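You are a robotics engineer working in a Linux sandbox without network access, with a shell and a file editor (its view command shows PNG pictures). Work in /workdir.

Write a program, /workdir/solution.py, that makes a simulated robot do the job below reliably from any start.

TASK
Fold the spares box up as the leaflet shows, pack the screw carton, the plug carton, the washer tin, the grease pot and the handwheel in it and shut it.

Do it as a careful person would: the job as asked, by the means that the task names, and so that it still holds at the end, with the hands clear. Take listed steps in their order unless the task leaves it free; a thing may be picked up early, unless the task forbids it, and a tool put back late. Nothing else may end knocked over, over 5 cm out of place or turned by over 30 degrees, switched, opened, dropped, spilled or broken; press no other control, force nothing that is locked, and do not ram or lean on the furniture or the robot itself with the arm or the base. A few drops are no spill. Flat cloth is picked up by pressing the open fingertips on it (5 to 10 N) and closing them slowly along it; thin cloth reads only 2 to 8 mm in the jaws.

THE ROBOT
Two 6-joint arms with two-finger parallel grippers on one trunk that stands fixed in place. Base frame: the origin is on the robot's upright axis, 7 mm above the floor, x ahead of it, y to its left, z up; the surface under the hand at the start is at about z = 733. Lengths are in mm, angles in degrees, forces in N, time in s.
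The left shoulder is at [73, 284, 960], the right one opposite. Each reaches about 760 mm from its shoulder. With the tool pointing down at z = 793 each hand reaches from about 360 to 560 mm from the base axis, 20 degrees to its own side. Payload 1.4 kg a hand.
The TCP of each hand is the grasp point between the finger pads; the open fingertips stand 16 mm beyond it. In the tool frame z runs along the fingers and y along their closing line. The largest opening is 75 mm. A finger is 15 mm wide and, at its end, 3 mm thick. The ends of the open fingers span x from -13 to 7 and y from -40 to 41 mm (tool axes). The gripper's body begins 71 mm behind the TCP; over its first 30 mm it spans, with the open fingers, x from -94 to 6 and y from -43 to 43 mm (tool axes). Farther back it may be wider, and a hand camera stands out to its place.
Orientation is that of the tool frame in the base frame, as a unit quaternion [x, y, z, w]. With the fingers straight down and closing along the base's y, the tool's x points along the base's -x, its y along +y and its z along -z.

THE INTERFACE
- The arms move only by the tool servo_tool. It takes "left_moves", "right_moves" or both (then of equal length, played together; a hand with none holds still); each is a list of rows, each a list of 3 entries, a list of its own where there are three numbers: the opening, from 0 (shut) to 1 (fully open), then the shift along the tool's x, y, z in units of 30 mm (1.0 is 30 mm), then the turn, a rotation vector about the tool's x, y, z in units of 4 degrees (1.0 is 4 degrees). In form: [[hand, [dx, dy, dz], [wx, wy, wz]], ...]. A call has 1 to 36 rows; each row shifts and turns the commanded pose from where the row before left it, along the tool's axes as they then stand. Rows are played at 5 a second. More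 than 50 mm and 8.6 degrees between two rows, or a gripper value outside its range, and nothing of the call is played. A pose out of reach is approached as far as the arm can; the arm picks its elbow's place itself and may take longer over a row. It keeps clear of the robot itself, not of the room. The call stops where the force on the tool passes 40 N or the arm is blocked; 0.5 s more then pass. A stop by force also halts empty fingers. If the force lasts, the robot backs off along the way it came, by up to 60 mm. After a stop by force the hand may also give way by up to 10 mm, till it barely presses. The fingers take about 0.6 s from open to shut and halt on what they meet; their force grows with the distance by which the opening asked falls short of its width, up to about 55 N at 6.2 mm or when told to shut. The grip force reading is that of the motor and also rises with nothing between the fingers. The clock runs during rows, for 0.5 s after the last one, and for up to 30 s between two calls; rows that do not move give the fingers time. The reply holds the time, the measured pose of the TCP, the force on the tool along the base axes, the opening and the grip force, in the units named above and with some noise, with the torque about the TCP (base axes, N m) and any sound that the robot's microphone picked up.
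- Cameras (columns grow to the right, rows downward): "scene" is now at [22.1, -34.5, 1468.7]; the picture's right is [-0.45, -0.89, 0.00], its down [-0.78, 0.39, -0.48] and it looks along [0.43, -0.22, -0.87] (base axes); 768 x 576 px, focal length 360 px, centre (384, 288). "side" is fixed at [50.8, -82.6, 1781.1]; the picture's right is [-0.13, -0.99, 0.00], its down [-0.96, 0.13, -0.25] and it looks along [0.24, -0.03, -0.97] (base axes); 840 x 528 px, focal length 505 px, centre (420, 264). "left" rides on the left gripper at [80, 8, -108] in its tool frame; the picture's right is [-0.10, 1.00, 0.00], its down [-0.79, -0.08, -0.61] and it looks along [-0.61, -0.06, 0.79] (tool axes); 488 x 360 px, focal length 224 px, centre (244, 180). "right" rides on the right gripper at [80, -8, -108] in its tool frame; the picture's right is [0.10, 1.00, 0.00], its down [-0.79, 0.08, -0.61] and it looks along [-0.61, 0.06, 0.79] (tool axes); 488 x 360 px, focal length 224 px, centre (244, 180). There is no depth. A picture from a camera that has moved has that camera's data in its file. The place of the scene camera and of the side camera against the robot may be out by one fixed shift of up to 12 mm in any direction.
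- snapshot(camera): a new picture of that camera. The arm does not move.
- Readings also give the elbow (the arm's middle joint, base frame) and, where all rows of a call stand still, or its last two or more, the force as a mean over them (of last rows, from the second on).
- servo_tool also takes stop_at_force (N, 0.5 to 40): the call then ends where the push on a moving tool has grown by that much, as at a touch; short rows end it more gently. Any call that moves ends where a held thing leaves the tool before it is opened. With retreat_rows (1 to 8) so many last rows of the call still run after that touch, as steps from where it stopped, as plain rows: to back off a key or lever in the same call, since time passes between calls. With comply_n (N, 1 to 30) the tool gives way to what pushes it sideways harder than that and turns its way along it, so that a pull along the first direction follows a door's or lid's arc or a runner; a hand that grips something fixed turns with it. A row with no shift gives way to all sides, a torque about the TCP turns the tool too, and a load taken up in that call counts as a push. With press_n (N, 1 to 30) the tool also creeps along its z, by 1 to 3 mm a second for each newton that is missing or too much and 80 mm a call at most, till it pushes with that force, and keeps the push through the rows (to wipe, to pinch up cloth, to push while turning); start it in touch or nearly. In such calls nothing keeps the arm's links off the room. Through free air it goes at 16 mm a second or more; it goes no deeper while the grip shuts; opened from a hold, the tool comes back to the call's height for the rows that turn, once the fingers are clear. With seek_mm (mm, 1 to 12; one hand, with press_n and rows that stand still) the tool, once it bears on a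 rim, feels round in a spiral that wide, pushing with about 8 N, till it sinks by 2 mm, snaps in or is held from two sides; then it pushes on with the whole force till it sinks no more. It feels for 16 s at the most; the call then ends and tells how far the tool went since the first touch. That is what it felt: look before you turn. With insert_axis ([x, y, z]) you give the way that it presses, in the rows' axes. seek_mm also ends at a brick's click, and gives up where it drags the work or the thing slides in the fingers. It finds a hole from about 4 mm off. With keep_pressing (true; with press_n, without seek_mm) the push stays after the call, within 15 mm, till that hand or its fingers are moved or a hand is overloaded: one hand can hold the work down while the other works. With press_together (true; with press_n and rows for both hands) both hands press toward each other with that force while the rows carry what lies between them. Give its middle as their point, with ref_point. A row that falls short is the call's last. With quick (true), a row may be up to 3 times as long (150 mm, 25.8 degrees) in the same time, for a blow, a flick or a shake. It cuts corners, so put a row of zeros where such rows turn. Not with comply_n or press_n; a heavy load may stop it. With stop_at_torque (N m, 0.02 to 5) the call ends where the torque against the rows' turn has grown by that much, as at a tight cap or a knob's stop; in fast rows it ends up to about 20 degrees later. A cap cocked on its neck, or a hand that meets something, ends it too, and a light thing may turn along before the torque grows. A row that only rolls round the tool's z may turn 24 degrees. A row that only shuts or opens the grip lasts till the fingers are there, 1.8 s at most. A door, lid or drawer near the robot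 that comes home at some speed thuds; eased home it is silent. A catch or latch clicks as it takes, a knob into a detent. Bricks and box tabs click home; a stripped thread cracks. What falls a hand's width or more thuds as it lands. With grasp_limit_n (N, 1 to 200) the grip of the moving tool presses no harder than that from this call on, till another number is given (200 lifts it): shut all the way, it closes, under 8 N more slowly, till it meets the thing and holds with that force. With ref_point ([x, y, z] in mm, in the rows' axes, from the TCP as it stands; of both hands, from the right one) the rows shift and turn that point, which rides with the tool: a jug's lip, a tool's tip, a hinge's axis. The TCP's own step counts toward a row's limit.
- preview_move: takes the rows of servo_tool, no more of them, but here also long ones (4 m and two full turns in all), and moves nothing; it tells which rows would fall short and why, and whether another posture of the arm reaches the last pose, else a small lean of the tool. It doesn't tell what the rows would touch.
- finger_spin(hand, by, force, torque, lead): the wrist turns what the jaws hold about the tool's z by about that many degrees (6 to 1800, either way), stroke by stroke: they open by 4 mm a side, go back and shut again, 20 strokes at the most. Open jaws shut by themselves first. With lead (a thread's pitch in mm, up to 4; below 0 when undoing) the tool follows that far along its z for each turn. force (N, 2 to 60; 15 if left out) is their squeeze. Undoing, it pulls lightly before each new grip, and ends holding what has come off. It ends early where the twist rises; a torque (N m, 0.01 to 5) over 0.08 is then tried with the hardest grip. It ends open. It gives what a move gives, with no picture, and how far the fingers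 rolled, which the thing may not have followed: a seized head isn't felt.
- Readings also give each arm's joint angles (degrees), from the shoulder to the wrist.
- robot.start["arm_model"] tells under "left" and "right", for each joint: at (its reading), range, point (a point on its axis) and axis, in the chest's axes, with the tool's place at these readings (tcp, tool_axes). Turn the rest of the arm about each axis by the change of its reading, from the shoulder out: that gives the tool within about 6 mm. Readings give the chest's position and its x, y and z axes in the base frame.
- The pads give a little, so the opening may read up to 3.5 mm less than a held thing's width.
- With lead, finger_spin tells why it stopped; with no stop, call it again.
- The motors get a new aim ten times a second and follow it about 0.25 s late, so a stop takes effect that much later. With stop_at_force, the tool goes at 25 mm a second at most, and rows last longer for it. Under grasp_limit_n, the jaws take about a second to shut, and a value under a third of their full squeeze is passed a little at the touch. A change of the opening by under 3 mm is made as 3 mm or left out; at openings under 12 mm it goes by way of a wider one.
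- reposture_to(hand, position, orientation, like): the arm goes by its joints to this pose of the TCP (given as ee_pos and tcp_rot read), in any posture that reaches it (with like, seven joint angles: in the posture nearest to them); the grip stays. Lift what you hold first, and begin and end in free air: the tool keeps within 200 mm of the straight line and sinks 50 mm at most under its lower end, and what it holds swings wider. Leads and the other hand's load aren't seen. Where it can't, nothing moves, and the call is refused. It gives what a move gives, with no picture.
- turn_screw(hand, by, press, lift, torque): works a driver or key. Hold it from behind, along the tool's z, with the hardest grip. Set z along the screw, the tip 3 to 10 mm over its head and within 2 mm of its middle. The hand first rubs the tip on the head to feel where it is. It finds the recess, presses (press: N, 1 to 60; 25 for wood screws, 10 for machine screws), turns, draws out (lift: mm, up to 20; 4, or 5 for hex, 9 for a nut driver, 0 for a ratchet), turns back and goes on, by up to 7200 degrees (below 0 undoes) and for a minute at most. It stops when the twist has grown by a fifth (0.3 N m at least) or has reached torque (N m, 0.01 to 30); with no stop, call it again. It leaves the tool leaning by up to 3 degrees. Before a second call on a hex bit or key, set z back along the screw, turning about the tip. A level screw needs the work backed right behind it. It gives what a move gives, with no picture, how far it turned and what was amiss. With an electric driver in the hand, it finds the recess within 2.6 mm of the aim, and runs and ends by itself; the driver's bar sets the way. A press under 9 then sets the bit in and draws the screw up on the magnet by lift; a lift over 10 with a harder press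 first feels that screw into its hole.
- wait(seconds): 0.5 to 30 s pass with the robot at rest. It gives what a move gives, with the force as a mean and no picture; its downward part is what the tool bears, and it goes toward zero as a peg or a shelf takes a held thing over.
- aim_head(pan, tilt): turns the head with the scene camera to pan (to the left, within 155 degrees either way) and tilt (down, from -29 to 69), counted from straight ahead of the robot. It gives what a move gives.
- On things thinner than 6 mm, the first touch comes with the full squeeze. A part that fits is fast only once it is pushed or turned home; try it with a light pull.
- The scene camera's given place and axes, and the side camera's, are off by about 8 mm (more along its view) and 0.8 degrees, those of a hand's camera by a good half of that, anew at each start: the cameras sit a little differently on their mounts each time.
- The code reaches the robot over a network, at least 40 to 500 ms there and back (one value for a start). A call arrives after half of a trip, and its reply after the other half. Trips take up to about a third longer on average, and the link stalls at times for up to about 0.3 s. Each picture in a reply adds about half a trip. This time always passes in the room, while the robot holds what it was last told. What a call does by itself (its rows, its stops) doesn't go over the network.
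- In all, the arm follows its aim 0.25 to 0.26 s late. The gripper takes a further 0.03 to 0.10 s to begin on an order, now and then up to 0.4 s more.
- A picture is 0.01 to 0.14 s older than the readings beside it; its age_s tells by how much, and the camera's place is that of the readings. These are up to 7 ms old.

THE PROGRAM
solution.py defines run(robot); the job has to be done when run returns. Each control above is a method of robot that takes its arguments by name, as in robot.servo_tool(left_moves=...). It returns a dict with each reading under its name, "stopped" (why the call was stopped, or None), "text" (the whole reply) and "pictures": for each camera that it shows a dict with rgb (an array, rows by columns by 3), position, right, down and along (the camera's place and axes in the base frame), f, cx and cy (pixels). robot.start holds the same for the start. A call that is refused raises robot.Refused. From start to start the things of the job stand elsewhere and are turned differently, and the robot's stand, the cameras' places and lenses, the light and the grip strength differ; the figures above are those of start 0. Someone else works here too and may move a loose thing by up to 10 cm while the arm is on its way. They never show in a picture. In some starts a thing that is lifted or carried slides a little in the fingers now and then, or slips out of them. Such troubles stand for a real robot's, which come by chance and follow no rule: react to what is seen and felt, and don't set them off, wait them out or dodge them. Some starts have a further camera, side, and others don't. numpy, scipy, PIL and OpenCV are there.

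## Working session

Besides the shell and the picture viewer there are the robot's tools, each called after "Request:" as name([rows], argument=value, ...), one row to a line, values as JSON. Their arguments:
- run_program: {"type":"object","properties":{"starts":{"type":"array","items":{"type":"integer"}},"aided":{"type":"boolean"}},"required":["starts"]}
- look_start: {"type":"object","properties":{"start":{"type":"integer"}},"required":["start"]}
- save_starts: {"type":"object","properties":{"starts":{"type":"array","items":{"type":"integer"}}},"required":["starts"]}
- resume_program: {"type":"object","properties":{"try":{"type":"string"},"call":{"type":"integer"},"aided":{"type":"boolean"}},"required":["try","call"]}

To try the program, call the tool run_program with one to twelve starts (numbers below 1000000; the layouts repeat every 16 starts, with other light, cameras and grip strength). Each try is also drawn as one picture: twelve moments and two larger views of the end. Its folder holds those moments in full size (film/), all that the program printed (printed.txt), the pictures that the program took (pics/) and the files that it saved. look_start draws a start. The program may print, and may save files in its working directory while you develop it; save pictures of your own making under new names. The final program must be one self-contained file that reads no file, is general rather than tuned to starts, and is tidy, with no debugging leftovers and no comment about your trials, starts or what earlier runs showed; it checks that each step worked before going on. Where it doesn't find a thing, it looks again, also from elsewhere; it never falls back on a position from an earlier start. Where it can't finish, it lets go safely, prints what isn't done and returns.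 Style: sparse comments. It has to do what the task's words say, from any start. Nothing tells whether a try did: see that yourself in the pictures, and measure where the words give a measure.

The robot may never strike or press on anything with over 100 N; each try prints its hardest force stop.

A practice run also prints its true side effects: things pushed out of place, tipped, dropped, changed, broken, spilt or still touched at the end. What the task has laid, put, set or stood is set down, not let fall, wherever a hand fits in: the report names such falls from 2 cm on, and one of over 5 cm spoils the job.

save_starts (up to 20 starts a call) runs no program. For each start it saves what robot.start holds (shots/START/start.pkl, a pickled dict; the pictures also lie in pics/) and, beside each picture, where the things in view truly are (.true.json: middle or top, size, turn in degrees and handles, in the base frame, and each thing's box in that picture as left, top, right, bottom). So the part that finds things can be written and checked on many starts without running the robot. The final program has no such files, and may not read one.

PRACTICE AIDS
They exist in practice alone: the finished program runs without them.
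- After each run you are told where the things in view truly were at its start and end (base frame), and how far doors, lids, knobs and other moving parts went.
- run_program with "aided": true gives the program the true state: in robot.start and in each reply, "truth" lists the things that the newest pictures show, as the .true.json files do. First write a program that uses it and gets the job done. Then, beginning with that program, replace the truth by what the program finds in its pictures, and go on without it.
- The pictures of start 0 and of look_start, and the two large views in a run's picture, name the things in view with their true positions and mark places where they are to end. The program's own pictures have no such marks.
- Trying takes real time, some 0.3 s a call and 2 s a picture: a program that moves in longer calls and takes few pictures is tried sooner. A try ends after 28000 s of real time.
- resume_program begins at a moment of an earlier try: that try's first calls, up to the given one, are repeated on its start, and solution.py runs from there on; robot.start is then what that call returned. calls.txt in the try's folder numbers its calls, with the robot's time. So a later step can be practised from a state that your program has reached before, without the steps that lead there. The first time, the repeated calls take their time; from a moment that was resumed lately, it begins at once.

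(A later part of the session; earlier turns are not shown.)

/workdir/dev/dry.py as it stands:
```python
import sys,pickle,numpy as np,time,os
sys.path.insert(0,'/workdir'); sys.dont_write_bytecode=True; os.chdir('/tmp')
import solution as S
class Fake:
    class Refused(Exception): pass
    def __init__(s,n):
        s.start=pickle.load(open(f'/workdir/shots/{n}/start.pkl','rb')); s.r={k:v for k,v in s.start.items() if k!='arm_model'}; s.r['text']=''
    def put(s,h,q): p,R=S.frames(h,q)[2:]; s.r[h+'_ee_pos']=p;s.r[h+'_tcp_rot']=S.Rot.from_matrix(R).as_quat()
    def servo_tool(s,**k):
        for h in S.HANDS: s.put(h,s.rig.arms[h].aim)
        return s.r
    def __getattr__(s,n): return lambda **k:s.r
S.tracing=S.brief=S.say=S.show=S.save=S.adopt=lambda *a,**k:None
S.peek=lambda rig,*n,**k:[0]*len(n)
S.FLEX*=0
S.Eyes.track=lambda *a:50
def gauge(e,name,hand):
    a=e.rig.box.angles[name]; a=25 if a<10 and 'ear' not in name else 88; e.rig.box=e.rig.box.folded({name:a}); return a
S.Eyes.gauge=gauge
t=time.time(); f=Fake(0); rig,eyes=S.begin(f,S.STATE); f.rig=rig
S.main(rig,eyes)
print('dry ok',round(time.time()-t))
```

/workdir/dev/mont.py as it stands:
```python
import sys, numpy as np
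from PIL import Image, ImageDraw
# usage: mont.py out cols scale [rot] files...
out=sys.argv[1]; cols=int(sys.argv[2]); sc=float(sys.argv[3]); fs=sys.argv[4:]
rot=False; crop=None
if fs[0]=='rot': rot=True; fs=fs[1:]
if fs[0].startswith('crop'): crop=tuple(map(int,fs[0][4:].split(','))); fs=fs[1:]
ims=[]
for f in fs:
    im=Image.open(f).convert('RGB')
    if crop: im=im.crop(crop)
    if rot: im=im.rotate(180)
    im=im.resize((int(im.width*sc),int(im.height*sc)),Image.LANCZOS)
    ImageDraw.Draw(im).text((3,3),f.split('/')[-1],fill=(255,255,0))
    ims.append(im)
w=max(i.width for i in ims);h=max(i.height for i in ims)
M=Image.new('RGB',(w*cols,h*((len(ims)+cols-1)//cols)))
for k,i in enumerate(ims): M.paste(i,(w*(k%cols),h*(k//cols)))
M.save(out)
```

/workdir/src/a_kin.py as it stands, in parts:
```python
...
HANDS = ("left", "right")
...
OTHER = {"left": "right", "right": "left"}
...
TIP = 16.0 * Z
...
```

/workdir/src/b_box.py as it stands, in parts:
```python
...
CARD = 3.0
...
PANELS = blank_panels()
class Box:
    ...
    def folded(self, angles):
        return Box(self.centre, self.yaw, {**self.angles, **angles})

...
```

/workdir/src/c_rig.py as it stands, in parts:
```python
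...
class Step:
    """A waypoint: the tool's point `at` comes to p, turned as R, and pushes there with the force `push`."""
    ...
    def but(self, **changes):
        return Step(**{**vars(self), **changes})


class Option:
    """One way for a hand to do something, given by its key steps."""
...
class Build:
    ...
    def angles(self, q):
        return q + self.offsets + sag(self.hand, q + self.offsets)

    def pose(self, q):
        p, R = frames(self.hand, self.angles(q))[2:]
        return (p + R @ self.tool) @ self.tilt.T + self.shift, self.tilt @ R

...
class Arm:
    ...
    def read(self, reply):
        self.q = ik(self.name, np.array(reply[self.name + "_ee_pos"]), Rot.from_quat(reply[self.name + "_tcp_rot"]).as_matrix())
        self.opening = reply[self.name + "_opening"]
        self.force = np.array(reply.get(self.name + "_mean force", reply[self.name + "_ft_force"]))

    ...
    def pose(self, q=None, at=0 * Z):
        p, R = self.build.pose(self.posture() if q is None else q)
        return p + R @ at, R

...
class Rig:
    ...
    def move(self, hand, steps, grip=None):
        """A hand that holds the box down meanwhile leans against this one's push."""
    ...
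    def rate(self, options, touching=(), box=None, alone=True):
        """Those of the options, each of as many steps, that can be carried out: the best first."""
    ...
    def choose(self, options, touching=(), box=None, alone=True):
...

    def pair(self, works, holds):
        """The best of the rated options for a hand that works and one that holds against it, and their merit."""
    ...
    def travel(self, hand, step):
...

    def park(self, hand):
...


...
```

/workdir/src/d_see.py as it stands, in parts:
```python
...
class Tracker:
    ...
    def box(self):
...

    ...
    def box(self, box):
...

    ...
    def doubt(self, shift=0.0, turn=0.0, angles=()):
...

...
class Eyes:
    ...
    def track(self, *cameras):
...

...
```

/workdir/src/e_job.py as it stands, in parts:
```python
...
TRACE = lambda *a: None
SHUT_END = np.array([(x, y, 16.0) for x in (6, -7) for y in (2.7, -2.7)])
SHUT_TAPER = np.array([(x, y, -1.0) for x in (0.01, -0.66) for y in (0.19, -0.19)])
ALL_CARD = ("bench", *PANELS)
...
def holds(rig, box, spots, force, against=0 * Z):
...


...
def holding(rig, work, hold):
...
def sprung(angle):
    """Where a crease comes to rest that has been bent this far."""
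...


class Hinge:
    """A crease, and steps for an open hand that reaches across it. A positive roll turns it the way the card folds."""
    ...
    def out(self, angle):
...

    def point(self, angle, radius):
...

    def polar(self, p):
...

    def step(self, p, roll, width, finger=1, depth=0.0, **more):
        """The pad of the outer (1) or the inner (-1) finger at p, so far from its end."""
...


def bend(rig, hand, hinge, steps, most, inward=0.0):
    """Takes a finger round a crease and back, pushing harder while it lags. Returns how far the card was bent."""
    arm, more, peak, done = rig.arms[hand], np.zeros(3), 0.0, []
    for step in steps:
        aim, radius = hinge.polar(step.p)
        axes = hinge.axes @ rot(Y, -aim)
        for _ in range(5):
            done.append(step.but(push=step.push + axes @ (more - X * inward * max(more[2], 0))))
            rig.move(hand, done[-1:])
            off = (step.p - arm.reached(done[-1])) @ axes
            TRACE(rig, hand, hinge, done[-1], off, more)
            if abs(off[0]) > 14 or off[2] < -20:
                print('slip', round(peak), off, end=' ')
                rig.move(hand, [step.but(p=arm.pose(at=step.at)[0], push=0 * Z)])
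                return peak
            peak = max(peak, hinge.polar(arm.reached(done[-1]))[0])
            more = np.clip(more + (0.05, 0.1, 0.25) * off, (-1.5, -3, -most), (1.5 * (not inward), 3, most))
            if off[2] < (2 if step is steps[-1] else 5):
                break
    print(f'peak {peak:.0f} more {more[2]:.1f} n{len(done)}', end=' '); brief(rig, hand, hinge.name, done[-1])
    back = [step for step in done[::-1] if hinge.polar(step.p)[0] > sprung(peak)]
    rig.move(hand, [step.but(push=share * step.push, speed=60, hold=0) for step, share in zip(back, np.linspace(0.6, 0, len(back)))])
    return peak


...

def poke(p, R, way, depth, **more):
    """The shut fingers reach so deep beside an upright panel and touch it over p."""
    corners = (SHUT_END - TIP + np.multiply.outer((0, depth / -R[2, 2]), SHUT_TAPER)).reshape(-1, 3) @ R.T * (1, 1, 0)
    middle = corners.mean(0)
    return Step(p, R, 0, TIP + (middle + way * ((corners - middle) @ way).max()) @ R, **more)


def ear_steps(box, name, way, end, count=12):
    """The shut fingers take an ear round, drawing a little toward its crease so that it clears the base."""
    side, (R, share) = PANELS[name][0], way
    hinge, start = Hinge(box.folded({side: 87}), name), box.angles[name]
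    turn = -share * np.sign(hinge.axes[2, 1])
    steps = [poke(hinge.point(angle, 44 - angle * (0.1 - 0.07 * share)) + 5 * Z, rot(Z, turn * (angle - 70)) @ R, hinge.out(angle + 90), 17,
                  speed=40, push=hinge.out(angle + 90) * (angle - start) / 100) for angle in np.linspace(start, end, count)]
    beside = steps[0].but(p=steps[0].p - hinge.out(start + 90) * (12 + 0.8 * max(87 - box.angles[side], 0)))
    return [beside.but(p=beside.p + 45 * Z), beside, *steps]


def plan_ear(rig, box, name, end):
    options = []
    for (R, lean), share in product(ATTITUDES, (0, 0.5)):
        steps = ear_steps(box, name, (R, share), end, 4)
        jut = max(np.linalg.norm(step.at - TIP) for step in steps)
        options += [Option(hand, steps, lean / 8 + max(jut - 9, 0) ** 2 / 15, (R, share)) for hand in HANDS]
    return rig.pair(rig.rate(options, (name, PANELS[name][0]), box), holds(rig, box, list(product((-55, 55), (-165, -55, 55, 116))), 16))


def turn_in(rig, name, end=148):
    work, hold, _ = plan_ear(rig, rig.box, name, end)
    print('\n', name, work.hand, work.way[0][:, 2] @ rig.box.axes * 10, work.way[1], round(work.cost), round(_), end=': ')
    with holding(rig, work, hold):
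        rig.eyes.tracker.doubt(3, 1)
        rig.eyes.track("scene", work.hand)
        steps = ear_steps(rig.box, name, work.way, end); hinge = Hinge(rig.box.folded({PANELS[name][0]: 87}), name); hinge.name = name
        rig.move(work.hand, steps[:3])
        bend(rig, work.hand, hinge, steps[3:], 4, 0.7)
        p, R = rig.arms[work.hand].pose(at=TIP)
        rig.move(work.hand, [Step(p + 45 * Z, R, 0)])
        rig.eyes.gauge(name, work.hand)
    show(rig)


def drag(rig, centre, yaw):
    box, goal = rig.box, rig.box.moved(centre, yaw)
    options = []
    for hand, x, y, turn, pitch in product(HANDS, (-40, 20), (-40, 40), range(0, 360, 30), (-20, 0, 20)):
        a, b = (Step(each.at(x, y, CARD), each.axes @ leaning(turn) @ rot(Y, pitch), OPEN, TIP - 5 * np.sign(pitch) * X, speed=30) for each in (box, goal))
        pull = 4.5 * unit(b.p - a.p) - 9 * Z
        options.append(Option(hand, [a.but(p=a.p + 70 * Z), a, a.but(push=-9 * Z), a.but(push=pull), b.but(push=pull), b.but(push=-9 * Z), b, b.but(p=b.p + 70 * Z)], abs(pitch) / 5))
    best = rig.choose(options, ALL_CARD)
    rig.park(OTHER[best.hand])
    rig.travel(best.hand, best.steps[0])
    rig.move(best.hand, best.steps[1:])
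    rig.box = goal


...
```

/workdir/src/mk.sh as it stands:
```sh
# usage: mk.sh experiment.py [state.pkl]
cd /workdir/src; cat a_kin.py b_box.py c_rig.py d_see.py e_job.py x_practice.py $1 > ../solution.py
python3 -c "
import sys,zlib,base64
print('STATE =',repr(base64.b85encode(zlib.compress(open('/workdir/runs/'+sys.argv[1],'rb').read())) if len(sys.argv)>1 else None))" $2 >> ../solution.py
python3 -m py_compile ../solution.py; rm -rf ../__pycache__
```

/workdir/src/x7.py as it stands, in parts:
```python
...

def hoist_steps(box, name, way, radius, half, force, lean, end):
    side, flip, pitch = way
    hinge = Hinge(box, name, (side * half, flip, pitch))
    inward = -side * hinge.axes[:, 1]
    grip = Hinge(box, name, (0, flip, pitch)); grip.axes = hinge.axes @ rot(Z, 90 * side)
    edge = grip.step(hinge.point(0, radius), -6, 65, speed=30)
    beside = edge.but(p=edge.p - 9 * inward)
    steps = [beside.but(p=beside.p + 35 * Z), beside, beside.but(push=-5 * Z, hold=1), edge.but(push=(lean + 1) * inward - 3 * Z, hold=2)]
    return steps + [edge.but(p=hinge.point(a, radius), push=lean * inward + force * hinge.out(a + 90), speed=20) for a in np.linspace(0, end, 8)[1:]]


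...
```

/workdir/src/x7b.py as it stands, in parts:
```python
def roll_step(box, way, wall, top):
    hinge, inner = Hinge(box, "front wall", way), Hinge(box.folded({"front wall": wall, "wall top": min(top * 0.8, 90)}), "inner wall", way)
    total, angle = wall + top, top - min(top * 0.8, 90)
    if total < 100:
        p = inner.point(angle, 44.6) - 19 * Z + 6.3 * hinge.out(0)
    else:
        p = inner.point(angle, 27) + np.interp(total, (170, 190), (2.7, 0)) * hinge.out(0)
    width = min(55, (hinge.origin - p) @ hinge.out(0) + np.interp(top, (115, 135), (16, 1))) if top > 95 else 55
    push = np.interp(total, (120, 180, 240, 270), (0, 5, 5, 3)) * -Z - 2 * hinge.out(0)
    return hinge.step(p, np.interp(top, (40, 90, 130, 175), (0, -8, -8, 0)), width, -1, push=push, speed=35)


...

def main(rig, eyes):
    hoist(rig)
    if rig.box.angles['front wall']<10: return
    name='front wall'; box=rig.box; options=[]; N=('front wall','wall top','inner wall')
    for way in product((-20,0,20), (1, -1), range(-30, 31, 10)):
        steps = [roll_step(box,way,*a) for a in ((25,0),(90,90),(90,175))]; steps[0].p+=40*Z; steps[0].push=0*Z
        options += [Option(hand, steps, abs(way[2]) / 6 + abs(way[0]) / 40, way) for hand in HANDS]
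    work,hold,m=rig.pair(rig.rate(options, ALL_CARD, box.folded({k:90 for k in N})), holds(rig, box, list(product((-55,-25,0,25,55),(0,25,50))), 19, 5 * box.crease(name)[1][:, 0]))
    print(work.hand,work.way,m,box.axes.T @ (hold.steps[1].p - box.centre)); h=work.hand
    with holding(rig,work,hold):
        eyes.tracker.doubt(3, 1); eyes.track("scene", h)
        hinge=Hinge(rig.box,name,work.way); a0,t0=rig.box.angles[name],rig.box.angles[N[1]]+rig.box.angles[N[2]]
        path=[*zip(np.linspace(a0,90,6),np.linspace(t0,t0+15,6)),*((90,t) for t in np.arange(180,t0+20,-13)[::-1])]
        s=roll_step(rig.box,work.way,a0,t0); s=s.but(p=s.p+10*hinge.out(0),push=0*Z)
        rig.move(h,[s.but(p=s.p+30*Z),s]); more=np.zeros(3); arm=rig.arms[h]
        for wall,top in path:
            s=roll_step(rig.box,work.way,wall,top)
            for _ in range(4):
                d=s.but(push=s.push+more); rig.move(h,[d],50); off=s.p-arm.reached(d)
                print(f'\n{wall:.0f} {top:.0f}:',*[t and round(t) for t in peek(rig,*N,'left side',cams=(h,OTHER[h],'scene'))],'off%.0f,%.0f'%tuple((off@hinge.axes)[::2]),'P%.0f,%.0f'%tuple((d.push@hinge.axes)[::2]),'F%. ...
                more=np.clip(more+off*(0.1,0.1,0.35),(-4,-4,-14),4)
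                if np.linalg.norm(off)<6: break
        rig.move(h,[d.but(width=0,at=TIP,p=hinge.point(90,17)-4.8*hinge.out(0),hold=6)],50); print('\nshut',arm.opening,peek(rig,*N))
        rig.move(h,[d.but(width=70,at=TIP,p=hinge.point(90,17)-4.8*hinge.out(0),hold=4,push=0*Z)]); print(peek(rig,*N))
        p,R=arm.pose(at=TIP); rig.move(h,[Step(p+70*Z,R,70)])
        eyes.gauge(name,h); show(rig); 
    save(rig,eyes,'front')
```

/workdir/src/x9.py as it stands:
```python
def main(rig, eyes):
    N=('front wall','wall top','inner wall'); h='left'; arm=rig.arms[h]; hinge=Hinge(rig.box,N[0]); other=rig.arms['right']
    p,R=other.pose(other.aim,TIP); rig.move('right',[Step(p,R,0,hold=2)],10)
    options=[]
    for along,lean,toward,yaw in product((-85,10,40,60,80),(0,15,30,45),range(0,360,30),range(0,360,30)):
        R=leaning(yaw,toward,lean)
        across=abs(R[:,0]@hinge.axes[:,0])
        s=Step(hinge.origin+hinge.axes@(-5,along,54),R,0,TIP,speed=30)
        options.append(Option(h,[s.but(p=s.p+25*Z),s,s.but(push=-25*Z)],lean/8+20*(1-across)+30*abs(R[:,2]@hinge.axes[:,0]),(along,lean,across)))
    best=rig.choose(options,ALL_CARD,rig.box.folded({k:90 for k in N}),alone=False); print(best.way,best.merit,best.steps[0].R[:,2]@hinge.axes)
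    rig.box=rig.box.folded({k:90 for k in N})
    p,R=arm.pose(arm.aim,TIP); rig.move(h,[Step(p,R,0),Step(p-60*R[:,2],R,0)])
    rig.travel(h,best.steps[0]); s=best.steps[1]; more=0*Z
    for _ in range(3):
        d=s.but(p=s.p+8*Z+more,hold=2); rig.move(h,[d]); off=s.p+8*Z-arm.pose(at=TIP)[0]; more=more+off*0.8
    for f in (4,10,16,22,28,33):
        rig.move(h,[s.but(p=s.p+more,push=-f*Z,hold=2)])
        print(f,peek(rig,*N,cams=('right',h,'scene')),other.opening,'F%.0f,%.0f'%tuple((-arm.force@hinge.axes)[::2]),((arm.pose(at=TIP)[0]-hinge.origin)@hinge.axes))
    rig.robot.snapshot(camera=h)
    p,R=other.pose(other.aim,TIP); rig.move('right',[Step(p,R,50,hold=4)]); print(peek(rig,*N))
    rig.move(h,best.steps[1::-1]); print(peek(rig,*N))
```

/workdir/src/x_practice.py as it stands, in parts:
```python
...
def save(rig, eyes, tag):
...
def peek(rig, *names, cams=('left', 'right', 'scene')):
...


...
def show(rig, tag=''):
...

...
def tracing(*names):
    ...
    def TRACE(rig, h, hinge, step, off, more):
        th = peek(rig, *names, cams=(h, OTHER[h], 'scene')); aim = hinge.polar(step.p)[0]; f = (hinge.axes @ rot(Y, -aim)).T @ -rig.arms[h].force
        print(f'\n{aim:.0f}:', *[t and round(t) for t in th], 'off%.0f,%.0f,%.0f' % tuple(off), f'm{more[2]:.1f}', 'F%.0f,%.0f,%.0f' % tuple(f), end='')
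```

View /workdir/v/m.png

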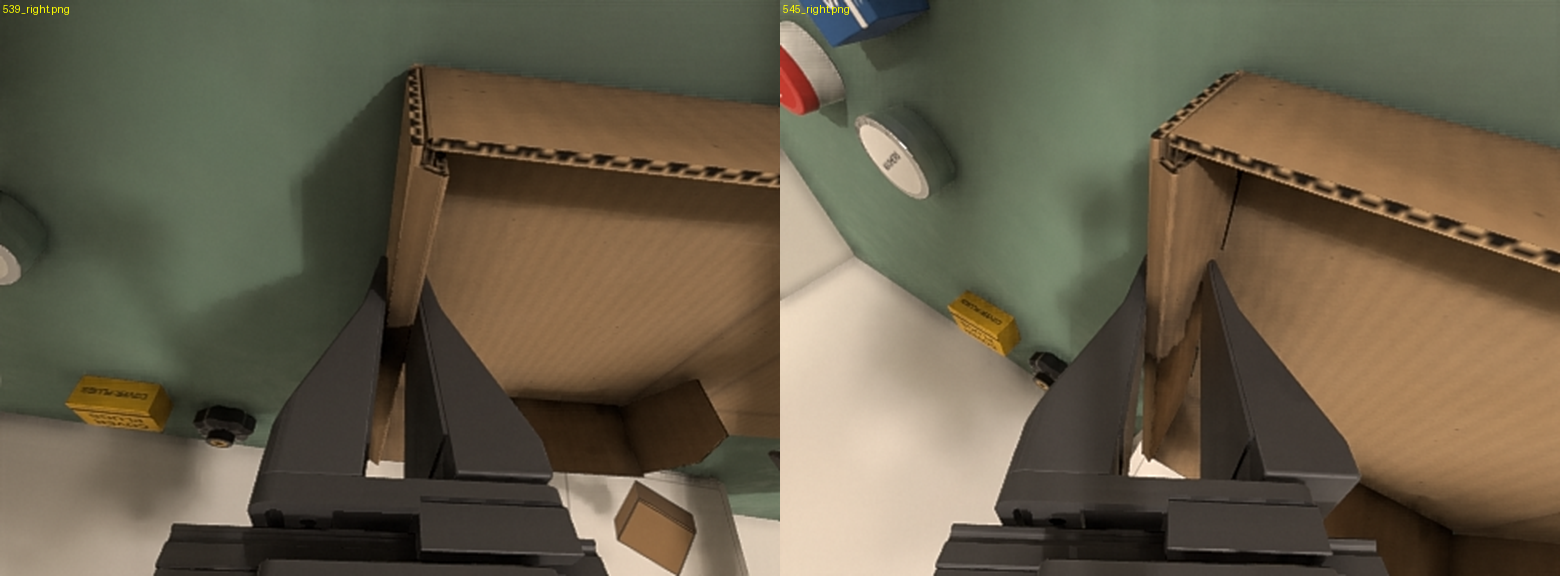

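```bash
cd /workdir && python3 dev/mont.py v/m.png 2 4.5 crop160,110,310,220 runs/057_start12/pics/385_right.png runs/057_start12/pics/387_right.png
```

```text
(no output)
```

View /workdir/v/m.png

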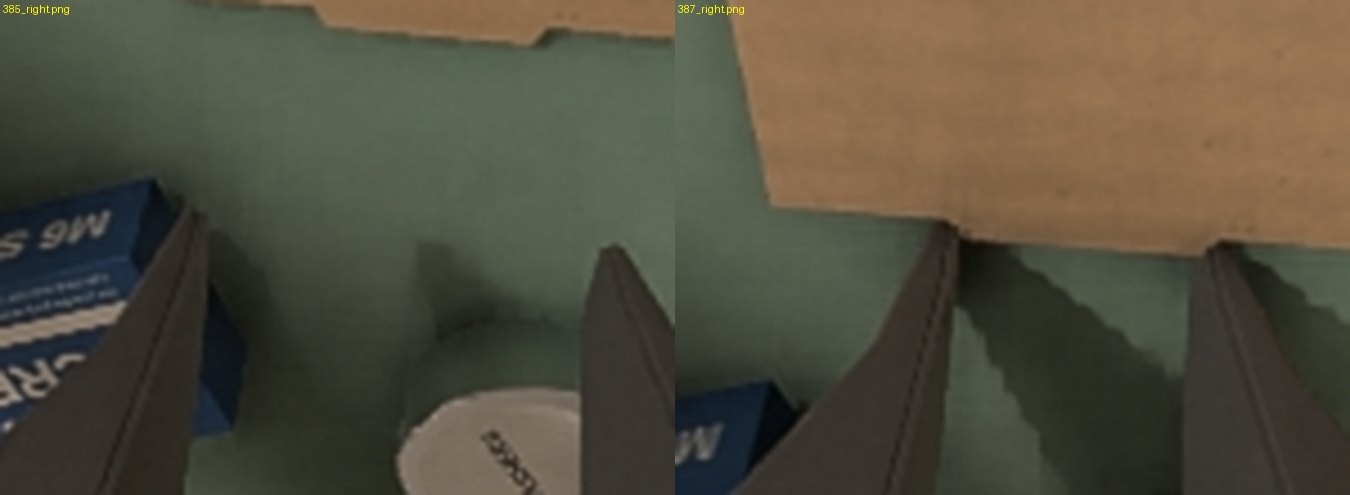

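```bash
cd /workdir/src && python3 - <<'EOF'
s=open('x7.py').read()
a=s.index('def hoist_steps'); b=s.index('def main')
s=s[:a]+'''def edge_steps(hinge, span, force, lean, roll, end):
    edge = hinge.step(hinge.point(0, span), roll, 55, speed=30)
    beside = edge.but(p=edge.p + 9 * hinge.out(0))
    steps = [beside.but(p=beside.p + 35 * Z), beside, beside.but(push=-5 * Z, hold=1), edge.but(push=-(lean + 1) * hinge.out(0) - 3 * Z, hold=2)]
    for angle in np.linspace(0, end, 2 + int(end / 6))[1:]:
        push = force * min(angle / 14, 1) * hinge.out(angle + 90) - lean * hinge.out(angle) * np.interp(angle, (20, 45), (1, 0.4))
        steps.append(hinge.step(hinge.point(angle, span), roll, 55, push=push, speed=25))
    return steps


def hoist(rig):
    name='front wall'; box=rig.box; options=[]; N=('front wall','wall top','inner wall'); eyes=rig.eyes
    for way in product((-20,0,20), (1, -1), range(-30, 31, 10)):
        steps = edge_steps(Hinge(box,name,way), 100.5, 2.5, 5, -20, 50)
        options += [Option(hand, steps[:4]+steps[-1:], abs(way[2]) / 6 + abs(way[0]) / 40, way) for hand in HANDS]
    work,hold,m=rig.pair(rig.rate(options, ALL_CARD, box), holds(rig, box, list(product((-55,-25,0,25,55),(-25,0,25,50))), 16))
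    print(work.hand,work.way,m,box.axes.T @ (hold.steps[1].p - box.centre)); h=work.hand
    with holding(rig,work,hold):
        eyes.tracker.doubt(3, 1); eyes.track("scene", h)
        hinge=Hinge(rig.box,name,work.way); hinge.name=name; tracing(*N)
        steps=edge_steps(hinge, 100.5, 2.5, 6.5, -20, 7)
        rig.move(h,steps); print(peek(rig,*N))
        rig.move(h,[steps[-2],steps[3].but(push=-3*hinge.out(0),p=steps[3].p+3*Z),steps[1]]); print(peek(rig,*N))
        steps=edge_steps(hinge, 100.5, 2.5, 5, -20, 50)
        rig.move(h,steps[1:4]); print(peek(rig,*N))
        bend(rig,h,hinge,steps[4:],4)
        p,R=rig.arms[h].pose(at=TIP); rig.move(h,[Step(p+15*hinge.out(0),R,65),Step(p+40*Z+15*hinge.out(0),R,65)])
        eyes.gauge(name,h); show(rig)
    save(rig,eyes,'hoist')


'''+s[b:]
open('x7b.py','w').write(s)
EOF
sh mk.sh x7b.py 046_start12/ears.pkl && python3 ../dev/dry.py | cut -c1-200 | head -5
```

```text
right (0, 1, 20) -8.808410496736984 [-0. 50.  3.]
[0, 0, 0]
[0, 0, 0]
[0, 0, 0]
peak 50 more 1.6 n9 right (-20, 1, 10) -13.172919548071697 [25. 50.  3.]
```

Request:
resume_program(try="046_start12", call=325, aided=true)

```text
start 12: the program ran to its end; ended at 759 s after 208 calls; force stops 0; side effects: none; picture: runs/058_start12/film.png
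truly, at the start (base frame, mm): spares box middle [340.0, 34.0, 742.0], turned 44.0 degrees; screw carton middle [490.0, -228.0, 752.0], turned -105.0 degrees; spares box inside top [339.0, 35.0, 744.0], turned 44.0 degrees; plug carton middle [673.0, -34.0, 752.0], turned -43.0 degrees; washer tin middle [559.0, -162.0, 751.0], turned 178.0 degrees; grease pot middle [594.0, -225.0, 753.0], turned -139.0 degrees; handwheel middle [603.0, 69.0, 753.0], turned 52.0 degrees; spares box back wall middle [259.0, 117.0, 742.0], turned to -0.0 degrees (shut 90.0, open 0.0); spares box left front ear middle [332.0, -138.0, 742.0], turned to -0.0 degrees (shut 90.0, open 0.0); spares box right side middle [430.0, 122.0, 742.0], turned to 0.0 degrees (shut 90.0, open 0.0); spares box right back ear middle [349.0, 205.0, 742.0], turned to 0.0 degrees (shut 90.0, open 0.0); leaflet middle [459.0, 287.0, 888.0], turned -51.0 degrees; spares box left side middle [250.0, -54.0, 742.0], turned to 0.0 degrees (shut 90.0, open 0.0); spares box left back ear middle [169.0, 29.0, 742.0], turned to 0.0 degrees (shut 90.0, open 0.0); spares box front wall middle [421.0, -49.0, 742.0], turned to -0.0 degrees (shut 90.0, open 0.0); spares box lid middle [181.0, 196.0, 742.0], turned to 0.0 degrees (shut 90.0, open 0.0)
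truly, at the end (base frame, mm): spares box middle [357.0, 27.0, 742.0], turned 53.0 degrees; screw carton middle [490.0, -228.0, 752.0], turned -105.0 degrees; spares box inside top [355.0, 28.0, 744.0], turned 53.0 degrees; plug carton middle [673.0, -34.0, 752.0], turned -43.0 degrees; washer tin middle [548.0, -156.0, 751.0], turned 178.0 degrees; grease pot middle [594.0, -225.0, 753.0], turned -139.0 degrees; handwheel middle [642.0, 34.0, 753.0], turned 51.0 degrees; spares box right back ear middle [326.0, 149.0, 769.0], turned to 70.1 degrees (shut 90.0, open 0.0); spares box back wall middle [264.0, 97.0, 742.0], turned to -0.0 degrees (shut 90.0, open 0.0); spares box right side middle [419.0, 111.0, 767.0], turned to 83.7 degrees (shut 90.0, open 0.0); spares box left back ear middle [202.0, 14.0, 767.0], turned to 1.0 degrees (shut 90.0, open 0.0); spares box lid middle [175.0, 164.0, 742.0], turned to 0.0 degrees (shut 90.0, open 0.0); spares box right lid wing middle [242.0, 259.0, 742.0], turned to 0.0 degrees (shut 90.0, open 0.0); spares box left side middle [294.0, -56.0, 767.0], turned to 83.5 degrees (shut 90.0, open 0.0); spares box right front ear middle [475.0, 33.0, 770.0], turned to 83.3 degrees (shut 90.0, open 0.0); spares box left lid wing middle [103.0, 73.0, 742.0], turned to 0.0 degrees (shut 90.0, open 0.0)
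truly, parts that move: spares box back wall turns from 90 (shut) to 0 (open) degrees: -0 at the start, -0 to -0 on the way, -0 at the end; spares box left front ear turns from 90 (shut) to 0 (open) degrees: -0 at the start, -0 to 130.9 on the way, 83.1 at the end; spares box right side turns from 90 (shut) to 0 (open) degrees: 0 at the start, 0 to 90.2 on the way, 83.7 at the end; spares box right back ear turns from 90 (shut) to 0 (open) degrees: 0 at the start, 0 to 70.1 on the way, 70.1 at the end; spares box left side turns from 90 (shut) to 0 (open) degrees: 0 at the start, 0 to 90.2 on the way, 83.5 at the end; spares box left back ear turns from 90 (shut) to 0 (open) degrees: 0 at the start, 0 to 1 on the way, 1 at the end; spares box front wall turns from 90 (shut) to 0 (open) degrees: -0 at the start, -0 to 96.4 on the way, 55.2 at the end; spares box lid turns from 90 (shut) to 0 (open) degrees: 0 at the start, 0 to 0 on the way, 0 at the end
0 F-5,1
47 9: 42 7 6 76 off-4,-4 P-4,0 F-7,-2
47 9: 42 8 7 76 off-4,-5 P-4,-1 F-6,-2
47 9: 42 8 7 76 off-3,-5 P-4,-3 F-5,-4
61 12: 50 13 12 None off-8,-3 P-5,-5 F-7,-6
61 12: 51 14 12 None off-5,-4 P-5,-6 F-6,-7
61 12: 51 14 13 None off-4,-4 P-6,-7 F-6,-8
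76 15: 91 7 3 None off17,18 P-6,-8 F-5,-4
76 15: 90 7 4 None off16,14 P-5,-2 F-1,1
76 15: 86 6 3 None off13,-2 P-3,3 F0,2
76 15: 84 6 3 None off8,-4 P-2,2 F0,1
90 18: 89 7 4 None off-6,-3 P-1,1 F-2,-1
90 18: 90 7 4 None off-5,-3 P-1,-0 F-3,-2
90 18: 90 7 4 None off-4,-3 P-2,-1 F-3,-1
90 18: 91 8 4 None off-3,-1 P-2,-2 F-2,-1
90 24: 92 10 6 None off-4,0 P-3,-2 F-3,1
90 37: 94 13 8 None off-5,-2 P-3,-3 F-5,-5
90 50: 95 17 11 None off-5,-5 P-3,-5 F-3,-6
90 50: 96 26 12 None off-1,-1 P-4,-6 F-3,-6
90 63: 96 47 12 74 off5,3 P-4,-8 F-2,-8
90 63: 96 48 12 74 off6,3 P-4,-7 F-3,-7
90 63: 96 49 12 74 off6,3 P-3,-6 F-3,-6
90 63: 96 49 12 74 off5,3 P-2,-5 F-1,-6
90 76: 96 50 12 74 off2,-3 P-2,-5 F-2,-5
90 89: 96 54 12 76 off-0,-7 P-2,-7 F-0,-10
90 89: 96 56 12 76 off1,-6 P-2,-10 F-0,-12
90 89: 96 57 12 77 off1,-6 P-2,-12 F-1,-13
90 102: 96 60 12 78 off-1,-11 P-2,-14 F-4,-20
90 102: 96 61 12 78 off-1,-10 P-2,-18 F-4,-22
90 102: 96 62 12 79 off-1,-9 P-2,-19 F-3,-22
90 102: 95 63 12 79 off-1,-8 P-2,-19 F-4,-24
90 115: 95 64 12 80 off0,-15 P-2,-19 F-4,-25
90 115: 95 66 12 80 off0,-14 P-2,-19 F-3,-25
90 115: 95 66 12 81 off0,-14 P-2,-19 F-4,-25
90 115: 95 67 12 81 off0,-13 P-2,-19 F-4,-25
90 128: 94 68 12 82 off3,-18 P-2,-19 F-4,-27
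90 128: 94 69 12 82 off3,-18 P-2,-19 F-3,-26
90 128: 94 70 12 82 off3,-18 P-1,-19 F-4,-27
90 128: 94 71 12 83 off3,-18 P-1,-19 F-3,-26
90 141: 93 72 11 83 off4,-22 P-1,-19 F-1,-27
90 141: 93 73 11 84 off4,-22 P-0,-19 F-1,-26
90 141: 93 73 11 84 off4,-22 P0,-19 F0,-25
90 141: 93 73 11 84 off4,-22 P0,-19 F-0,-27
90 154: 93 76 7 84 off4,-25 P1,-19 F1,-27
90 154: 93 76 7 84 off3,-25 P1,-19 F2,-26
90 154: 93 77 7 84 off3,-25 P1,-19 F2,-26
90 154: 93 77 7 85 off3,-25 P2,-19 F1,-27
90 167: 92 81 4 86 off3,-27 P2,-18 F1,-26
90 167: 92 82 4 86 off3,-27 P2,-18 F2,-26
90 167: 92 82 4 86 off3,-26 P2,-18 F1,-26
90 167: 92 82 4 86 off3,-26 P3,-18 F1,-25
90 180: 80 98 2 90 off-4,-26 P3,-17 F2,-26
90 180: 80 98 3 90 off-4,-26 P2,-17 F1,-26
90 180: 80 98 3 90 off-4,-26 P2,-17 F3,-26
90 180: 80 98 3 90 off-4,-26 P2,-17 F2,-27
shut 0.0 [75.2, 98.8, 3.5]
[77.2, 97.9, 4.1]
SHOW  ([356.0, 27.0], 53.0, 0) [369.9  21.6 740.6] 52.9 fw=55/55 wt=58/59 iw=2/2 ls=84/84 lfe=83/83 rs=84/83 rfe=103/103 rbe=70/70
<front@208>
```

```bash
cd /workdir && head -22 runs/058_start12/printed.txt | cut -c1-250; ls runs/058_start12/pics/*right.png | wc -l; python3 dev/mont.py v/m.png 3 1.1 $(ls runs/058_start12/pics/*right.png | tail -40 | sed -n '1p;16p;35p')
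```

```text
right (0, 1, 20) -8.808410496736984 [-0. 50.  3.]
[3.7, 1.9, 1.6]
[0.1, 0.9, 1.0]
[0.1, 0.8, 0.9]

6: 3 1 1 off-1,4,4 m0.0 F-8,-3,2
11: 8 5 4 off-0,5,-1 m1.0 F-4,2,2
17: 12 8 7 off-0,4,-3 m0.9 F-8,-1,2
22: 14 10 8 off0,4,1 m0.1 F-7,-1,2
28: 17 11 10 off1,4,3 m0.3 F-8,-2,5
33: 24 11 10 off1,2,-0 m1.2 F-5,-0,3
39: 31 11 10 off2,1,-2 m1.1 F-5,-2,3
44: 36 10 9 off2,-1,-1 m0.6 F-3,-1,3
50: 42 10 9 off2,-2,0 m0.3 F-3,-3,5peak 50 more 0.3 n9 42 r98 y3 a50 F-3,-3,4 H19 | SHOW  ([354.0, 28.0], 53.0, 0) [369.   23.  741.1] 53.4 fw=18/18 ls=76/76 lfe=74/74 rs=83/83 rfe=79/79 rbe=70/70
<hoist@43>
right (-20, 1, 10) -12.871035407524538 [25. 50.  3.]

19 3: 18 1 1 76 off-1,-5 P-2,0 F-2,-2
33 6: 25 2 1 76 off-9,6 P-2,-2 F-4,-0
33 6: 29 3 2 76 off-5,-1 P-3,0 F-5,1
47 9: 42 7 6 76 off-4,-4 P-4,0 F-7,-2
47 9: 42 8 7 76 off-4,-5 P-4,-1 F-6,-2
71
```

View /workdir/v/m.png

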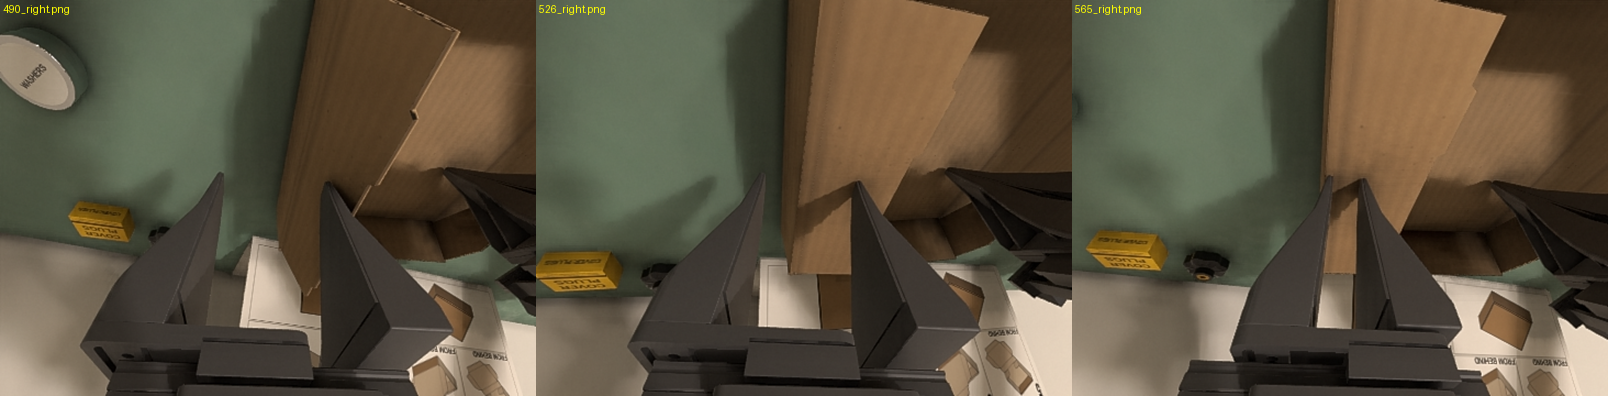

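```bash
cd /workdir/src && python3 - <<'EOF'
s=open('e_job.py').read()
s=s.replace('def bend(rig, hand, hinge, steps, most, inward=0.0):','def bend(rig, hand, hinge, steps, most, inward=0.0, back=True):')
s=s.replace("back = [step for step in done[::-1] if hinge.polar(step.p)[0] > sprung(peak)]","back = [step for step in done[::-1] if back and hinge.polar(step.p)[0] > sprung(peak)]")
open('e_job.py','w').write(s)
s=open('x7b.py').read()
a=s.index('def hoist(rig)'); b=s.index('def main')
s=s[:a]+'''def square(rig, name):
    options = []
    for way in product((-50, 0, 50), (1, -1), range(-30, 31, 15)):
        hinge = Hinge(rig.box, name, way)
        a, b = (hinge.step(hinge.point(angle, 20) + hinge.out(angle + 90) * CARD / 2, roll, 0, speed=35) for angle, roll in ((rig.box.angles[name], -8), (92, 6)))
        steps = [a.but(p=a.p + 60 * Z, width=36), a.but(width=36), a.but(hold=5), b.but(push=-2 * Z, hold=2), b.but(width=36, hold=3), b.but(p=b.p + 60 * Z, width=36)]
        options += [Option(hand, steps, abs(way[2]) / 6 + abs(way[0]) / 30) for hand in HANDS]
    best = rig.choose(options, (name,))
    rig.park(OTHER[best.hand]); rig.travel(best.hand, best.steps[0]); rig.move(best.hand, best.steps[1:], 15)
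    rig.eyes.gauge(name, best.hand); show(rig)


def raise_steps(box, way):
    hinge, top = Hinge(box, "front wall", way), Hinge(box.folded({"front wall": 93}), "wall top", way)
    steps = edge_steps(hinge, 100.5, 2.8, 5, -20, 60)
    steps += [hinge.step(hinge.point(a, r), -20, 55, push=4 * hinge.out(a + 90), speed=35) for a, r in ((68, 92), (76, 84), (84, 82), (92, 82), (99, 82))]
    return steps, [hinge.step(top.point(a, 32), -15, 55, push=7 * top.out(a + 90), speed=35) for a in (20, 35, 50, 65)], top


def hoist(rig):
    name='front wall'; box=rig.box; options=[]; N=('front wall','wall top','inner wall'); eyes=rig.eyes
    for way in product((-20,0,20), (1, -1), range(-30, 31, 10)):
        steps, more, _ = raise_steps(box, way)
        options += [Option(hand, steps[:4]+steps[-6::5]+more[-1:], abs(way[2]) / 6 + abs(way[0]) / 40, way) for hand in HANDS]
    work,hold,m=rig.pair(rig.rate(options, ALL_CARD, box), holds(rig, box, list(product((-55,-25,0,25,55),(0,25,50))), 19))
    print(work.hand,work.way,m,box.axes.T @ (hold.steps[1].p - box.centre)); h=work.hand
    with holding(rig,work,hold):
        eyes.tracker.doubt(3, 1); eyes.track("scene", h)
        hinge=Hinge(rig.box,name,work.way); hinge.name=name; tracing(*N)
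        steps, more, top = raise_steps(rig.box, work.way); top.name='wall top'
        rig.move(h,steps[:4])
        bend(rig,h,hinge,steps[4:],4,back=False); bend(rig,h,top,more,6,back=False)
        p,R=rig.arms[h].pose(at=TIP); rig.move(h,[steps[-1].but(push=0*Z),steps[-5].but(push=0*Z),steps[-7].but(push=0*Z)])
        eyes.gauge(name,h); show(rig)
    save(rig,eyes,'hoist')


'''+s[b:].replace("    hoist(rig)\n","    square(rig,'left side'); hoist(rig)\n").replace("if np.linalg.norm(off)<6: break\n","if np.linalg.norm(off)<6: break\n            if off[2]<-14: return\n").replace("range(4):\n                d=","range(3):\n                d=").replace("'left side',cams","'left side','left front ear',cams")
open('x7b.py','w').write(s)
EOF
sh mk.sh x7b.py 046_start12/ears.pkl && python3 ../dev/dry.py | cut -c1-200 | head -3
```

```text
right (-20, 1, 30) -26.727103751831013 [55. -0.  3.]
peak 98 more 2.9 n16 peak 64 more 0.6 n4 right (-20, 1, 10) -13.172919548071697 [25. 50.  3.]
```

Request:
resume_program(try="046_start12", call=325, aided=true)

```text
start 12: the program ran to its end; ended at 723 s after 142 calls; force stops 0; side effects: none; picture: runs/059_start12/film.png
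truly, at the start (base frame, mm): spares box middle [340.0, 34.0, 742.0], turned 44.0 degrees; screw carton middle [490.0, -228.0, 752.0], turned -105.0 degrees; spares box inside top [339.0, 35.0, 744.0], turned 44.0 degrees; plug carton middle [673.0, -34.0, 752.0], turned -43.0 degrees; washer tin middle [559.0, -162.0, 751.0], turned 178.0 degrees; grease pot middle [594.0, -225.0, 753.0], turned -139.0 degrees; handwheel middle [603.0, 69.0, 753.0], turned 52.0 degrees; spares box back wall middle [259.0, 117.0, 742.0], turned to -0.0 degrees (shut 90.0, open 0.0); spares box left front ear middle [332.0, -138.0, 742.0], turned to -0.0 degrees (shut 90.0, open 0.0); spares box right side middle [430.0, 122.0, 742.0], turned to 0.0 degrees (shut 90.0, open 0.0); spares box right back ear middle [349.0, 205.0, 742.0], turned to 0.0 degrees (shut 90.0, open 0.0); leaflet middle [459.0, 287.0, 888.0], turned -51.0 degrees; spares box left side middle [250.0, -54.0, 742.0], turned to 0.0 degrees (shut 90.0, open 0.0); spares box left back ear middle [169.0, 29.0, 742.0], turned to 0.0 degrees (shut 90.0, open 0.0); spares box front wall middle [421.0, -49.0, 742.0], turned to -0.0 degrees (shut 90.0, open 0.0); spares box lid middle [181.0, 196.0, 742.0], turned to 0.0 degrees (shut 90.0, open 0.0)
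truly, at the end (base frame, mm): spares box middle [359.0, 26.0, 742.0], turned 53.0 degrees; screw carton middle [490.0, -228.0, 752.0], turned -105.0 degrees; spares box inside top [358.0, 27.0, 744.0], turned 53.0 degrees; plug carton middle [673.0, -34.0, 752.0], turned -43.0 degrees; washer tin middle [559.0, -162.0, 751.0], turned 178.0 degrees; grease pot middle [594.0, -225.0, 753.0], turned -139.0 degrees; handwheel middle [642.0, 34.0, 753.0], turned 51.0 degrees; spares box right back ear middle [328.0, 147.0, 769.0], turned to 70.0 degrees (shut 90.0, open 0.0); spares box back wall middle [266.0, 96.0, 742.0], turned to -0.0 degrees (shut 90.0, open 0.0); spares box right side middle [422.0, 109.0, 767.0], turned to 83.7 degrees (shut 90.0, open 0.0); spares box left back ear middle [204.0, 12.0, 767.0], turned to 1.0 degrees (shut 90.0, open 0.0); spares box lid middle [178.0, 162.0, 742.0], turned to -0.0 degrees (shut 90.0, open 0.0); spares box left side middle [297.0, -58.0, 767.0], turned to 83.5 degrees (shut 90.0, open 0.0); spares box right lid wing middle [245.0, 257.0, 742.0], turned to 0.2 degrees (shut 90.0, open 0.0); spares box right front ear middle [478.0, 31.0, 770.0], turned to 83.2 degrees (shut 90.0, open 0.0); spares box left lid wing middle [105.0, 71.0, 742.0], turned to 0.0 degrees (shut 90.0, open 0.0)
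truly, parts that move: spares box back wall turns from 90 (shut) to 0 (open) degrees: -0 at the start, -0 to 0.2 on the way, -0 at the end; spares box left front ear turns from 90 (shut) to 0 (open) degrees: -0 at the start, -0 to 121.5 on the way, 83 at the end; spares box right side turns from 90 (shut) to 0 (open) degrees: 0 at the start, 0 to 86.8 on the way, 83.7 at the end; spares box right back ear turns from 90 (shut) to 0 (open) degrees: 0 at the start, 0 to 70.1 on the way, 70 at the end; spares box left side turns from 90 (shut) to 0 (open) degrees: 0 at the start, 0 to 86.8 on the way, 83.5 at the end; spares box left back ear turns from 90 (shut) to 0 (open) degrees: 0 at the start, 0 to 1 on the way, 1 at the end; spares box front wall turns from 90 (shut) to 0 (open) degrees: -0 at the start, -1 to 96.9 on the way, 54.9 at the end; spares box lid turns from 90 (shut) to 0 (open) degrees: 0 at the start, 0 to 0 on the way, -0 at the end
SHOW  ([357.0, 28.0], 53.0, 0) [368.2  24.4 741. ] 53.3 ls=84/84 lfe=74/73 rs=84/84 rfe=79/79 rbe=70/70
right (-20, 1, 30) -26.90144813760164 [55. -0.  3.]

5: 2 1 0 off1,3,7 m0.0 F-4,1,1
5: 4 2 2 off-0,3,0 m1.7 F-6,2,2
11: 8 5 4 off0,2,-3 m1.8 F-5,1,2
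16: 11 7 6 off0,3,-1 m1.0 F-6,-1,3
22: 13 9 8 off1,3,0 m0.8 F-6,0,3
27: 17 10 9 off1,3,2 m0.8 F-6,1,4
33: 23 10 9 off1,2,-0 m1.2 F-5,1,3
38: 30 10 9 off1,1,-2 m1.1 F-4,-1,4
44: 36 10 9 off3,-2,-2 m0.5 F-2,-1,3
49: 41 10 9 off4,-3,-1 m0.0 F-1,-2,4
55: 47 10 9 off4,-3,-2 m-0.4 F-3,-2,4
60: 51 9 8 off4,-3,0 m-0.8 F-2,-2,4
68: 60 9 8 off-5,-3,-1 m-0.8 F-3,-3,5
76: 68 8 7 off-8,-6,1 m-1.1 F-1,1,3
84: 79 8 7 off-6,-6,-2 m-0.8 F-2,-3,3
92: 87 7 6 off-4,-4,-1 m-1.3 F-2,-4,5
99: 91 7 6 off-2,-3,4 m-1.5 F-1,-2,3
99: 91 7 6 off-2,-3,3 m-0.5 F1,-2,3
99: 92 8 6 off-2,-3,1 m0.3 F-0,-3,4peak 98 more 0.6 n19 92 r84 y-18 a98 F-1,-3,4 H25 | 
20: 95 17 12 off-3,-3,-8 m0.0 F-1,-2,6
35: 95 18 12 off-4,-3,0 m-2.0 F-1,-1,6
50: 95 19 11 off3,-1,7 m-1.9 F-1,-1,7
50: 95 24 11 off2,-0,6 m-0.0 F-0,-3,8
50: 96 24 11 off2,0,4 m1.4 F1,-3,8
65: 97 52 12 off-1,-0,-2 m2.3 F-1,-1,8peak 68 more 1.9 n6 52 r103 y-21 a144 F-7,-1,-3 H25 | SHOW  ([358.0, 27.0], 53.0, 0) [369.4  23.2 741. ] 53.2 fw=55/55 wt=25/24 ls=74/74 lfe=77/77 rs=76/76 rfe=79/79 rbe=70/69
<hoist@78>
right (-20, 1, 10) -12.469070969192833 [25. 50.  3.]

54 25: 59 26 2 None 78 off4,3 P-2,0 F-0,0
61 28: 65 26 2 None 81 off1,1 P-2,1 F-2,-0
69 31: 74 26 2 None 84 off1,-0 P-2,1 F-2,0
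76 34: 80 26 2 None 86 off-2,-1 P-1,1 F-3,-1
83 37: 86 28 2 None 90 off-3,-1 P-2,1 F-2,0
90 40: 92 31 3 None 99 off-4,-1 P-2,-0 F-3,0
90 50: 93 35 4 None 102 off-3,-2 P-2,-1 F-2,-3
90 63: 94 46 8 76 107 off-0,-2 P-3,-3 F-3,-4
90 76: 94 50 11 77 110 off-1,-4 P-3,-5 F-1,-6
90 89: 94 58 13 79 114 off-1,-6 P-3,-7 F-2,-9
90 89: 94 61 13 80 116 off-1,-5 P-3,-10 F-2,-10
90 102: 93 64 14 82 116 off-4,-10 P-3,-11 F-5,-17
90 102: 93 65 14 82 117 off-5,-9 P-3,-15 F-5,-19
90 102: 93 67 14 83 117 off-4,-8 P-4,-18 F-5,-21
90 115: 93 68 15 84 117 off-3,-14 P-4,-19 F-5,-24
90 115: 92 69 15 84 118 off-2,-12 P-5,-19 F-6,-24
90 115: 92 70 15 85 118 off-2,-12 P-5,-19 F-7,-24
90 128: 92 72 15 86 118 off0,-16 P-5,-19 F-6,-27
90 128: 92 74 15 86 118 off0,-15 P-5,-19 F-6,-26
90 128: 92 75 15 87 119 off-0,-15 P-5,-19 F-7,-25
```

```bash
cd /workdir/src && python3 - <<'EOF'
s=open('e_job.py').read()
a=s.index('def poke'); b=s.index('def drag')
s=s[:a]+'''def ear_steps(box, name, way, end, count=12):
    """The inner finger takes an ear round while the outer one stays behind the side, which it sets upright in the end."""
    side, (flip, pitch, roll) = PANELS[name][0], way
    hinge, wall, start = Hinge(box.folded({side: 88}), name), Hinge(box, side, (0, flip, pitch)), box.angles[name]
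    inward, steps = -wall.out(0), []
    for angle in np.linspace(start, end, count):
        R, onward = wall.step(hinge.origin, roll + np.interp(angle, (0, 120), (-8, 0)), 0).R, hinge.out(angle + 90)
        mirror = np.array([1, np.sign(R[:, 1] @ inward), 1])
        corners = (FINGER_END + np.multiply.outer((0, 17 / -R[2, 2]), FINGER_TAPER)).reshape(-1, 3) * mirror @ R.T * (1, 1, 0)
        jut = corners.mean(0) + onward * ((corners - corners.mean(0)) @ onward).max()
        p = hinge.point(angle, 44 - 0.07 * angle) + 5 * Z
        width = max((p - jut - hinge.origin) @ inward + np.interp(angle, (100, end), (12, 2)), 13)
        steps.append(Step(p, R, width, TIP + mirror * Y * width / 2 + jut @ R, onward * np.interp(angle, (0, 100, end), (0, 1, 0)), 40))
    beside = steps[0].but(p=steps[0].p - hinge.out(start + 90) * (12 + 0.8 * max(87 - box.angles[side], 0)))
    upright = wall.step(hinge.origin - 15 * hinge.out(0) + 5 * Z, roll, 60, push=3 * inward, speed=30, hold=2)
    clear = upright.but(p=upright.p - 8 * inward, push=0 * Z, hold=0)
    return [beside.but(p=beside.p + 45 * Z), beside, *steps, upright, clear, clear.but(p=clear.p + 45 * Z)]


def plan_ear(rig, box, name, end):
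    options = []
    for way in product((1, -1), range(-30, 31, 10), (-15, 0, 10)):
        steps = ear_steps(box, name, way, end, 4)
        options += [Option(hand, steps, abs(way[1]) / 8 + abs(way[2]) / 3, way) for hand in HANDS]
    return rig.pair(rig.rate(options, (name, PANELS[name][0]), box), holds(rig, box, list(product((-55, 55), (-165, -55, 55, 116))), 16))


def turn_in(rig, name, end=156):
    work, hold, _ = plan_ear(rig, rig.box, name, end)
    print('\\n', name, work.hand, work.way, round(work.cost), round(_), end=': ')
    with holding(rig, work, hold):
        rig.eyes.tracker.doubt(3, 1)
        rig.eyes.track("scene", work.hand)
        steps = ear_steps(rig.box, name, work.way, end); hinge = Hinge(rig.box.folded({PANELS[name][0]: 88}), name); hinge.name = name
        rig.move(work.hand, steps[:3], 20)
        bend(rig, work.hand, hinge, steps[3:-3], 4, 0.7)
        rig.move(work.hand, steps[-3:])
        rig.eyes.gauge(name, work.hand)
    show(rig)


'''+s[b:]
s=s.replace('''SHUT_END = np.array([(x, y, 16.0) for x in (6, -7) for y in (2.7, -2.7)])
SHUT_TAPER = np.array([(x, y, -1.0) for x in (0.01, -0.66) for y in (0.19, -0.19)])''','''FINGER_END = np.array([(x, y, 0) for x in (6, -7) for y in (2.7, 0)])
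FINGER_TAPER = np.array([(x, y, -1) for x in (0.01, -0.66) for y in (0.19, 0)])''')
open('e_job.py','w').write(s)
s=open('x7b.py').read()
s=s.replace("    square(rig,'left side'); hoist(rig)\n","    for side in HANDS: tracing(side+' front ear',side+' side'); turn_in(rig,side+' front ear')\n    save(rig,eyes,'ears'); hoist(rig)\n")
s=s.replace("hinge.name=name; tracing(*N)","hinge.name=name; tracing()").replace("inner.point(angle, 27)","inner.point(angle, np.interp(top,(55,80,110,140),(28,36,36,30)))")
open('x7b.py','w').write(s)
s=open('x_practice.py').read()
s=s.replace("        th = peek(rig, *names, cams=(h, OTHER[h], 'scene')); aim","        if not names: return\n        th = peek(rig, *names, cams=(h, OTHER[h], 'scene')); aim")
open('x_practice.py','w').write(s)
EOF
sh mk.sh x7b.py 046_start12/ears.pkl && python3 ../dev/dry.py | cut -c1-200 | head -4
```

```text
 left front ear right (1, 0, 0) 0 -13: peak 156 more 1.1 n11 
 right front ear left (-1, -20, 0) 2 -12: peak 154 more -0.0 n11 right (-20, 1, 30) -26.727103751831013 [55. -0.  3.]
peak 98 more 2.9 n16 peak 64 more 0.6 n4 right (-20, 1, 10) -14.314995306391486 [25. 50.  3.]
```

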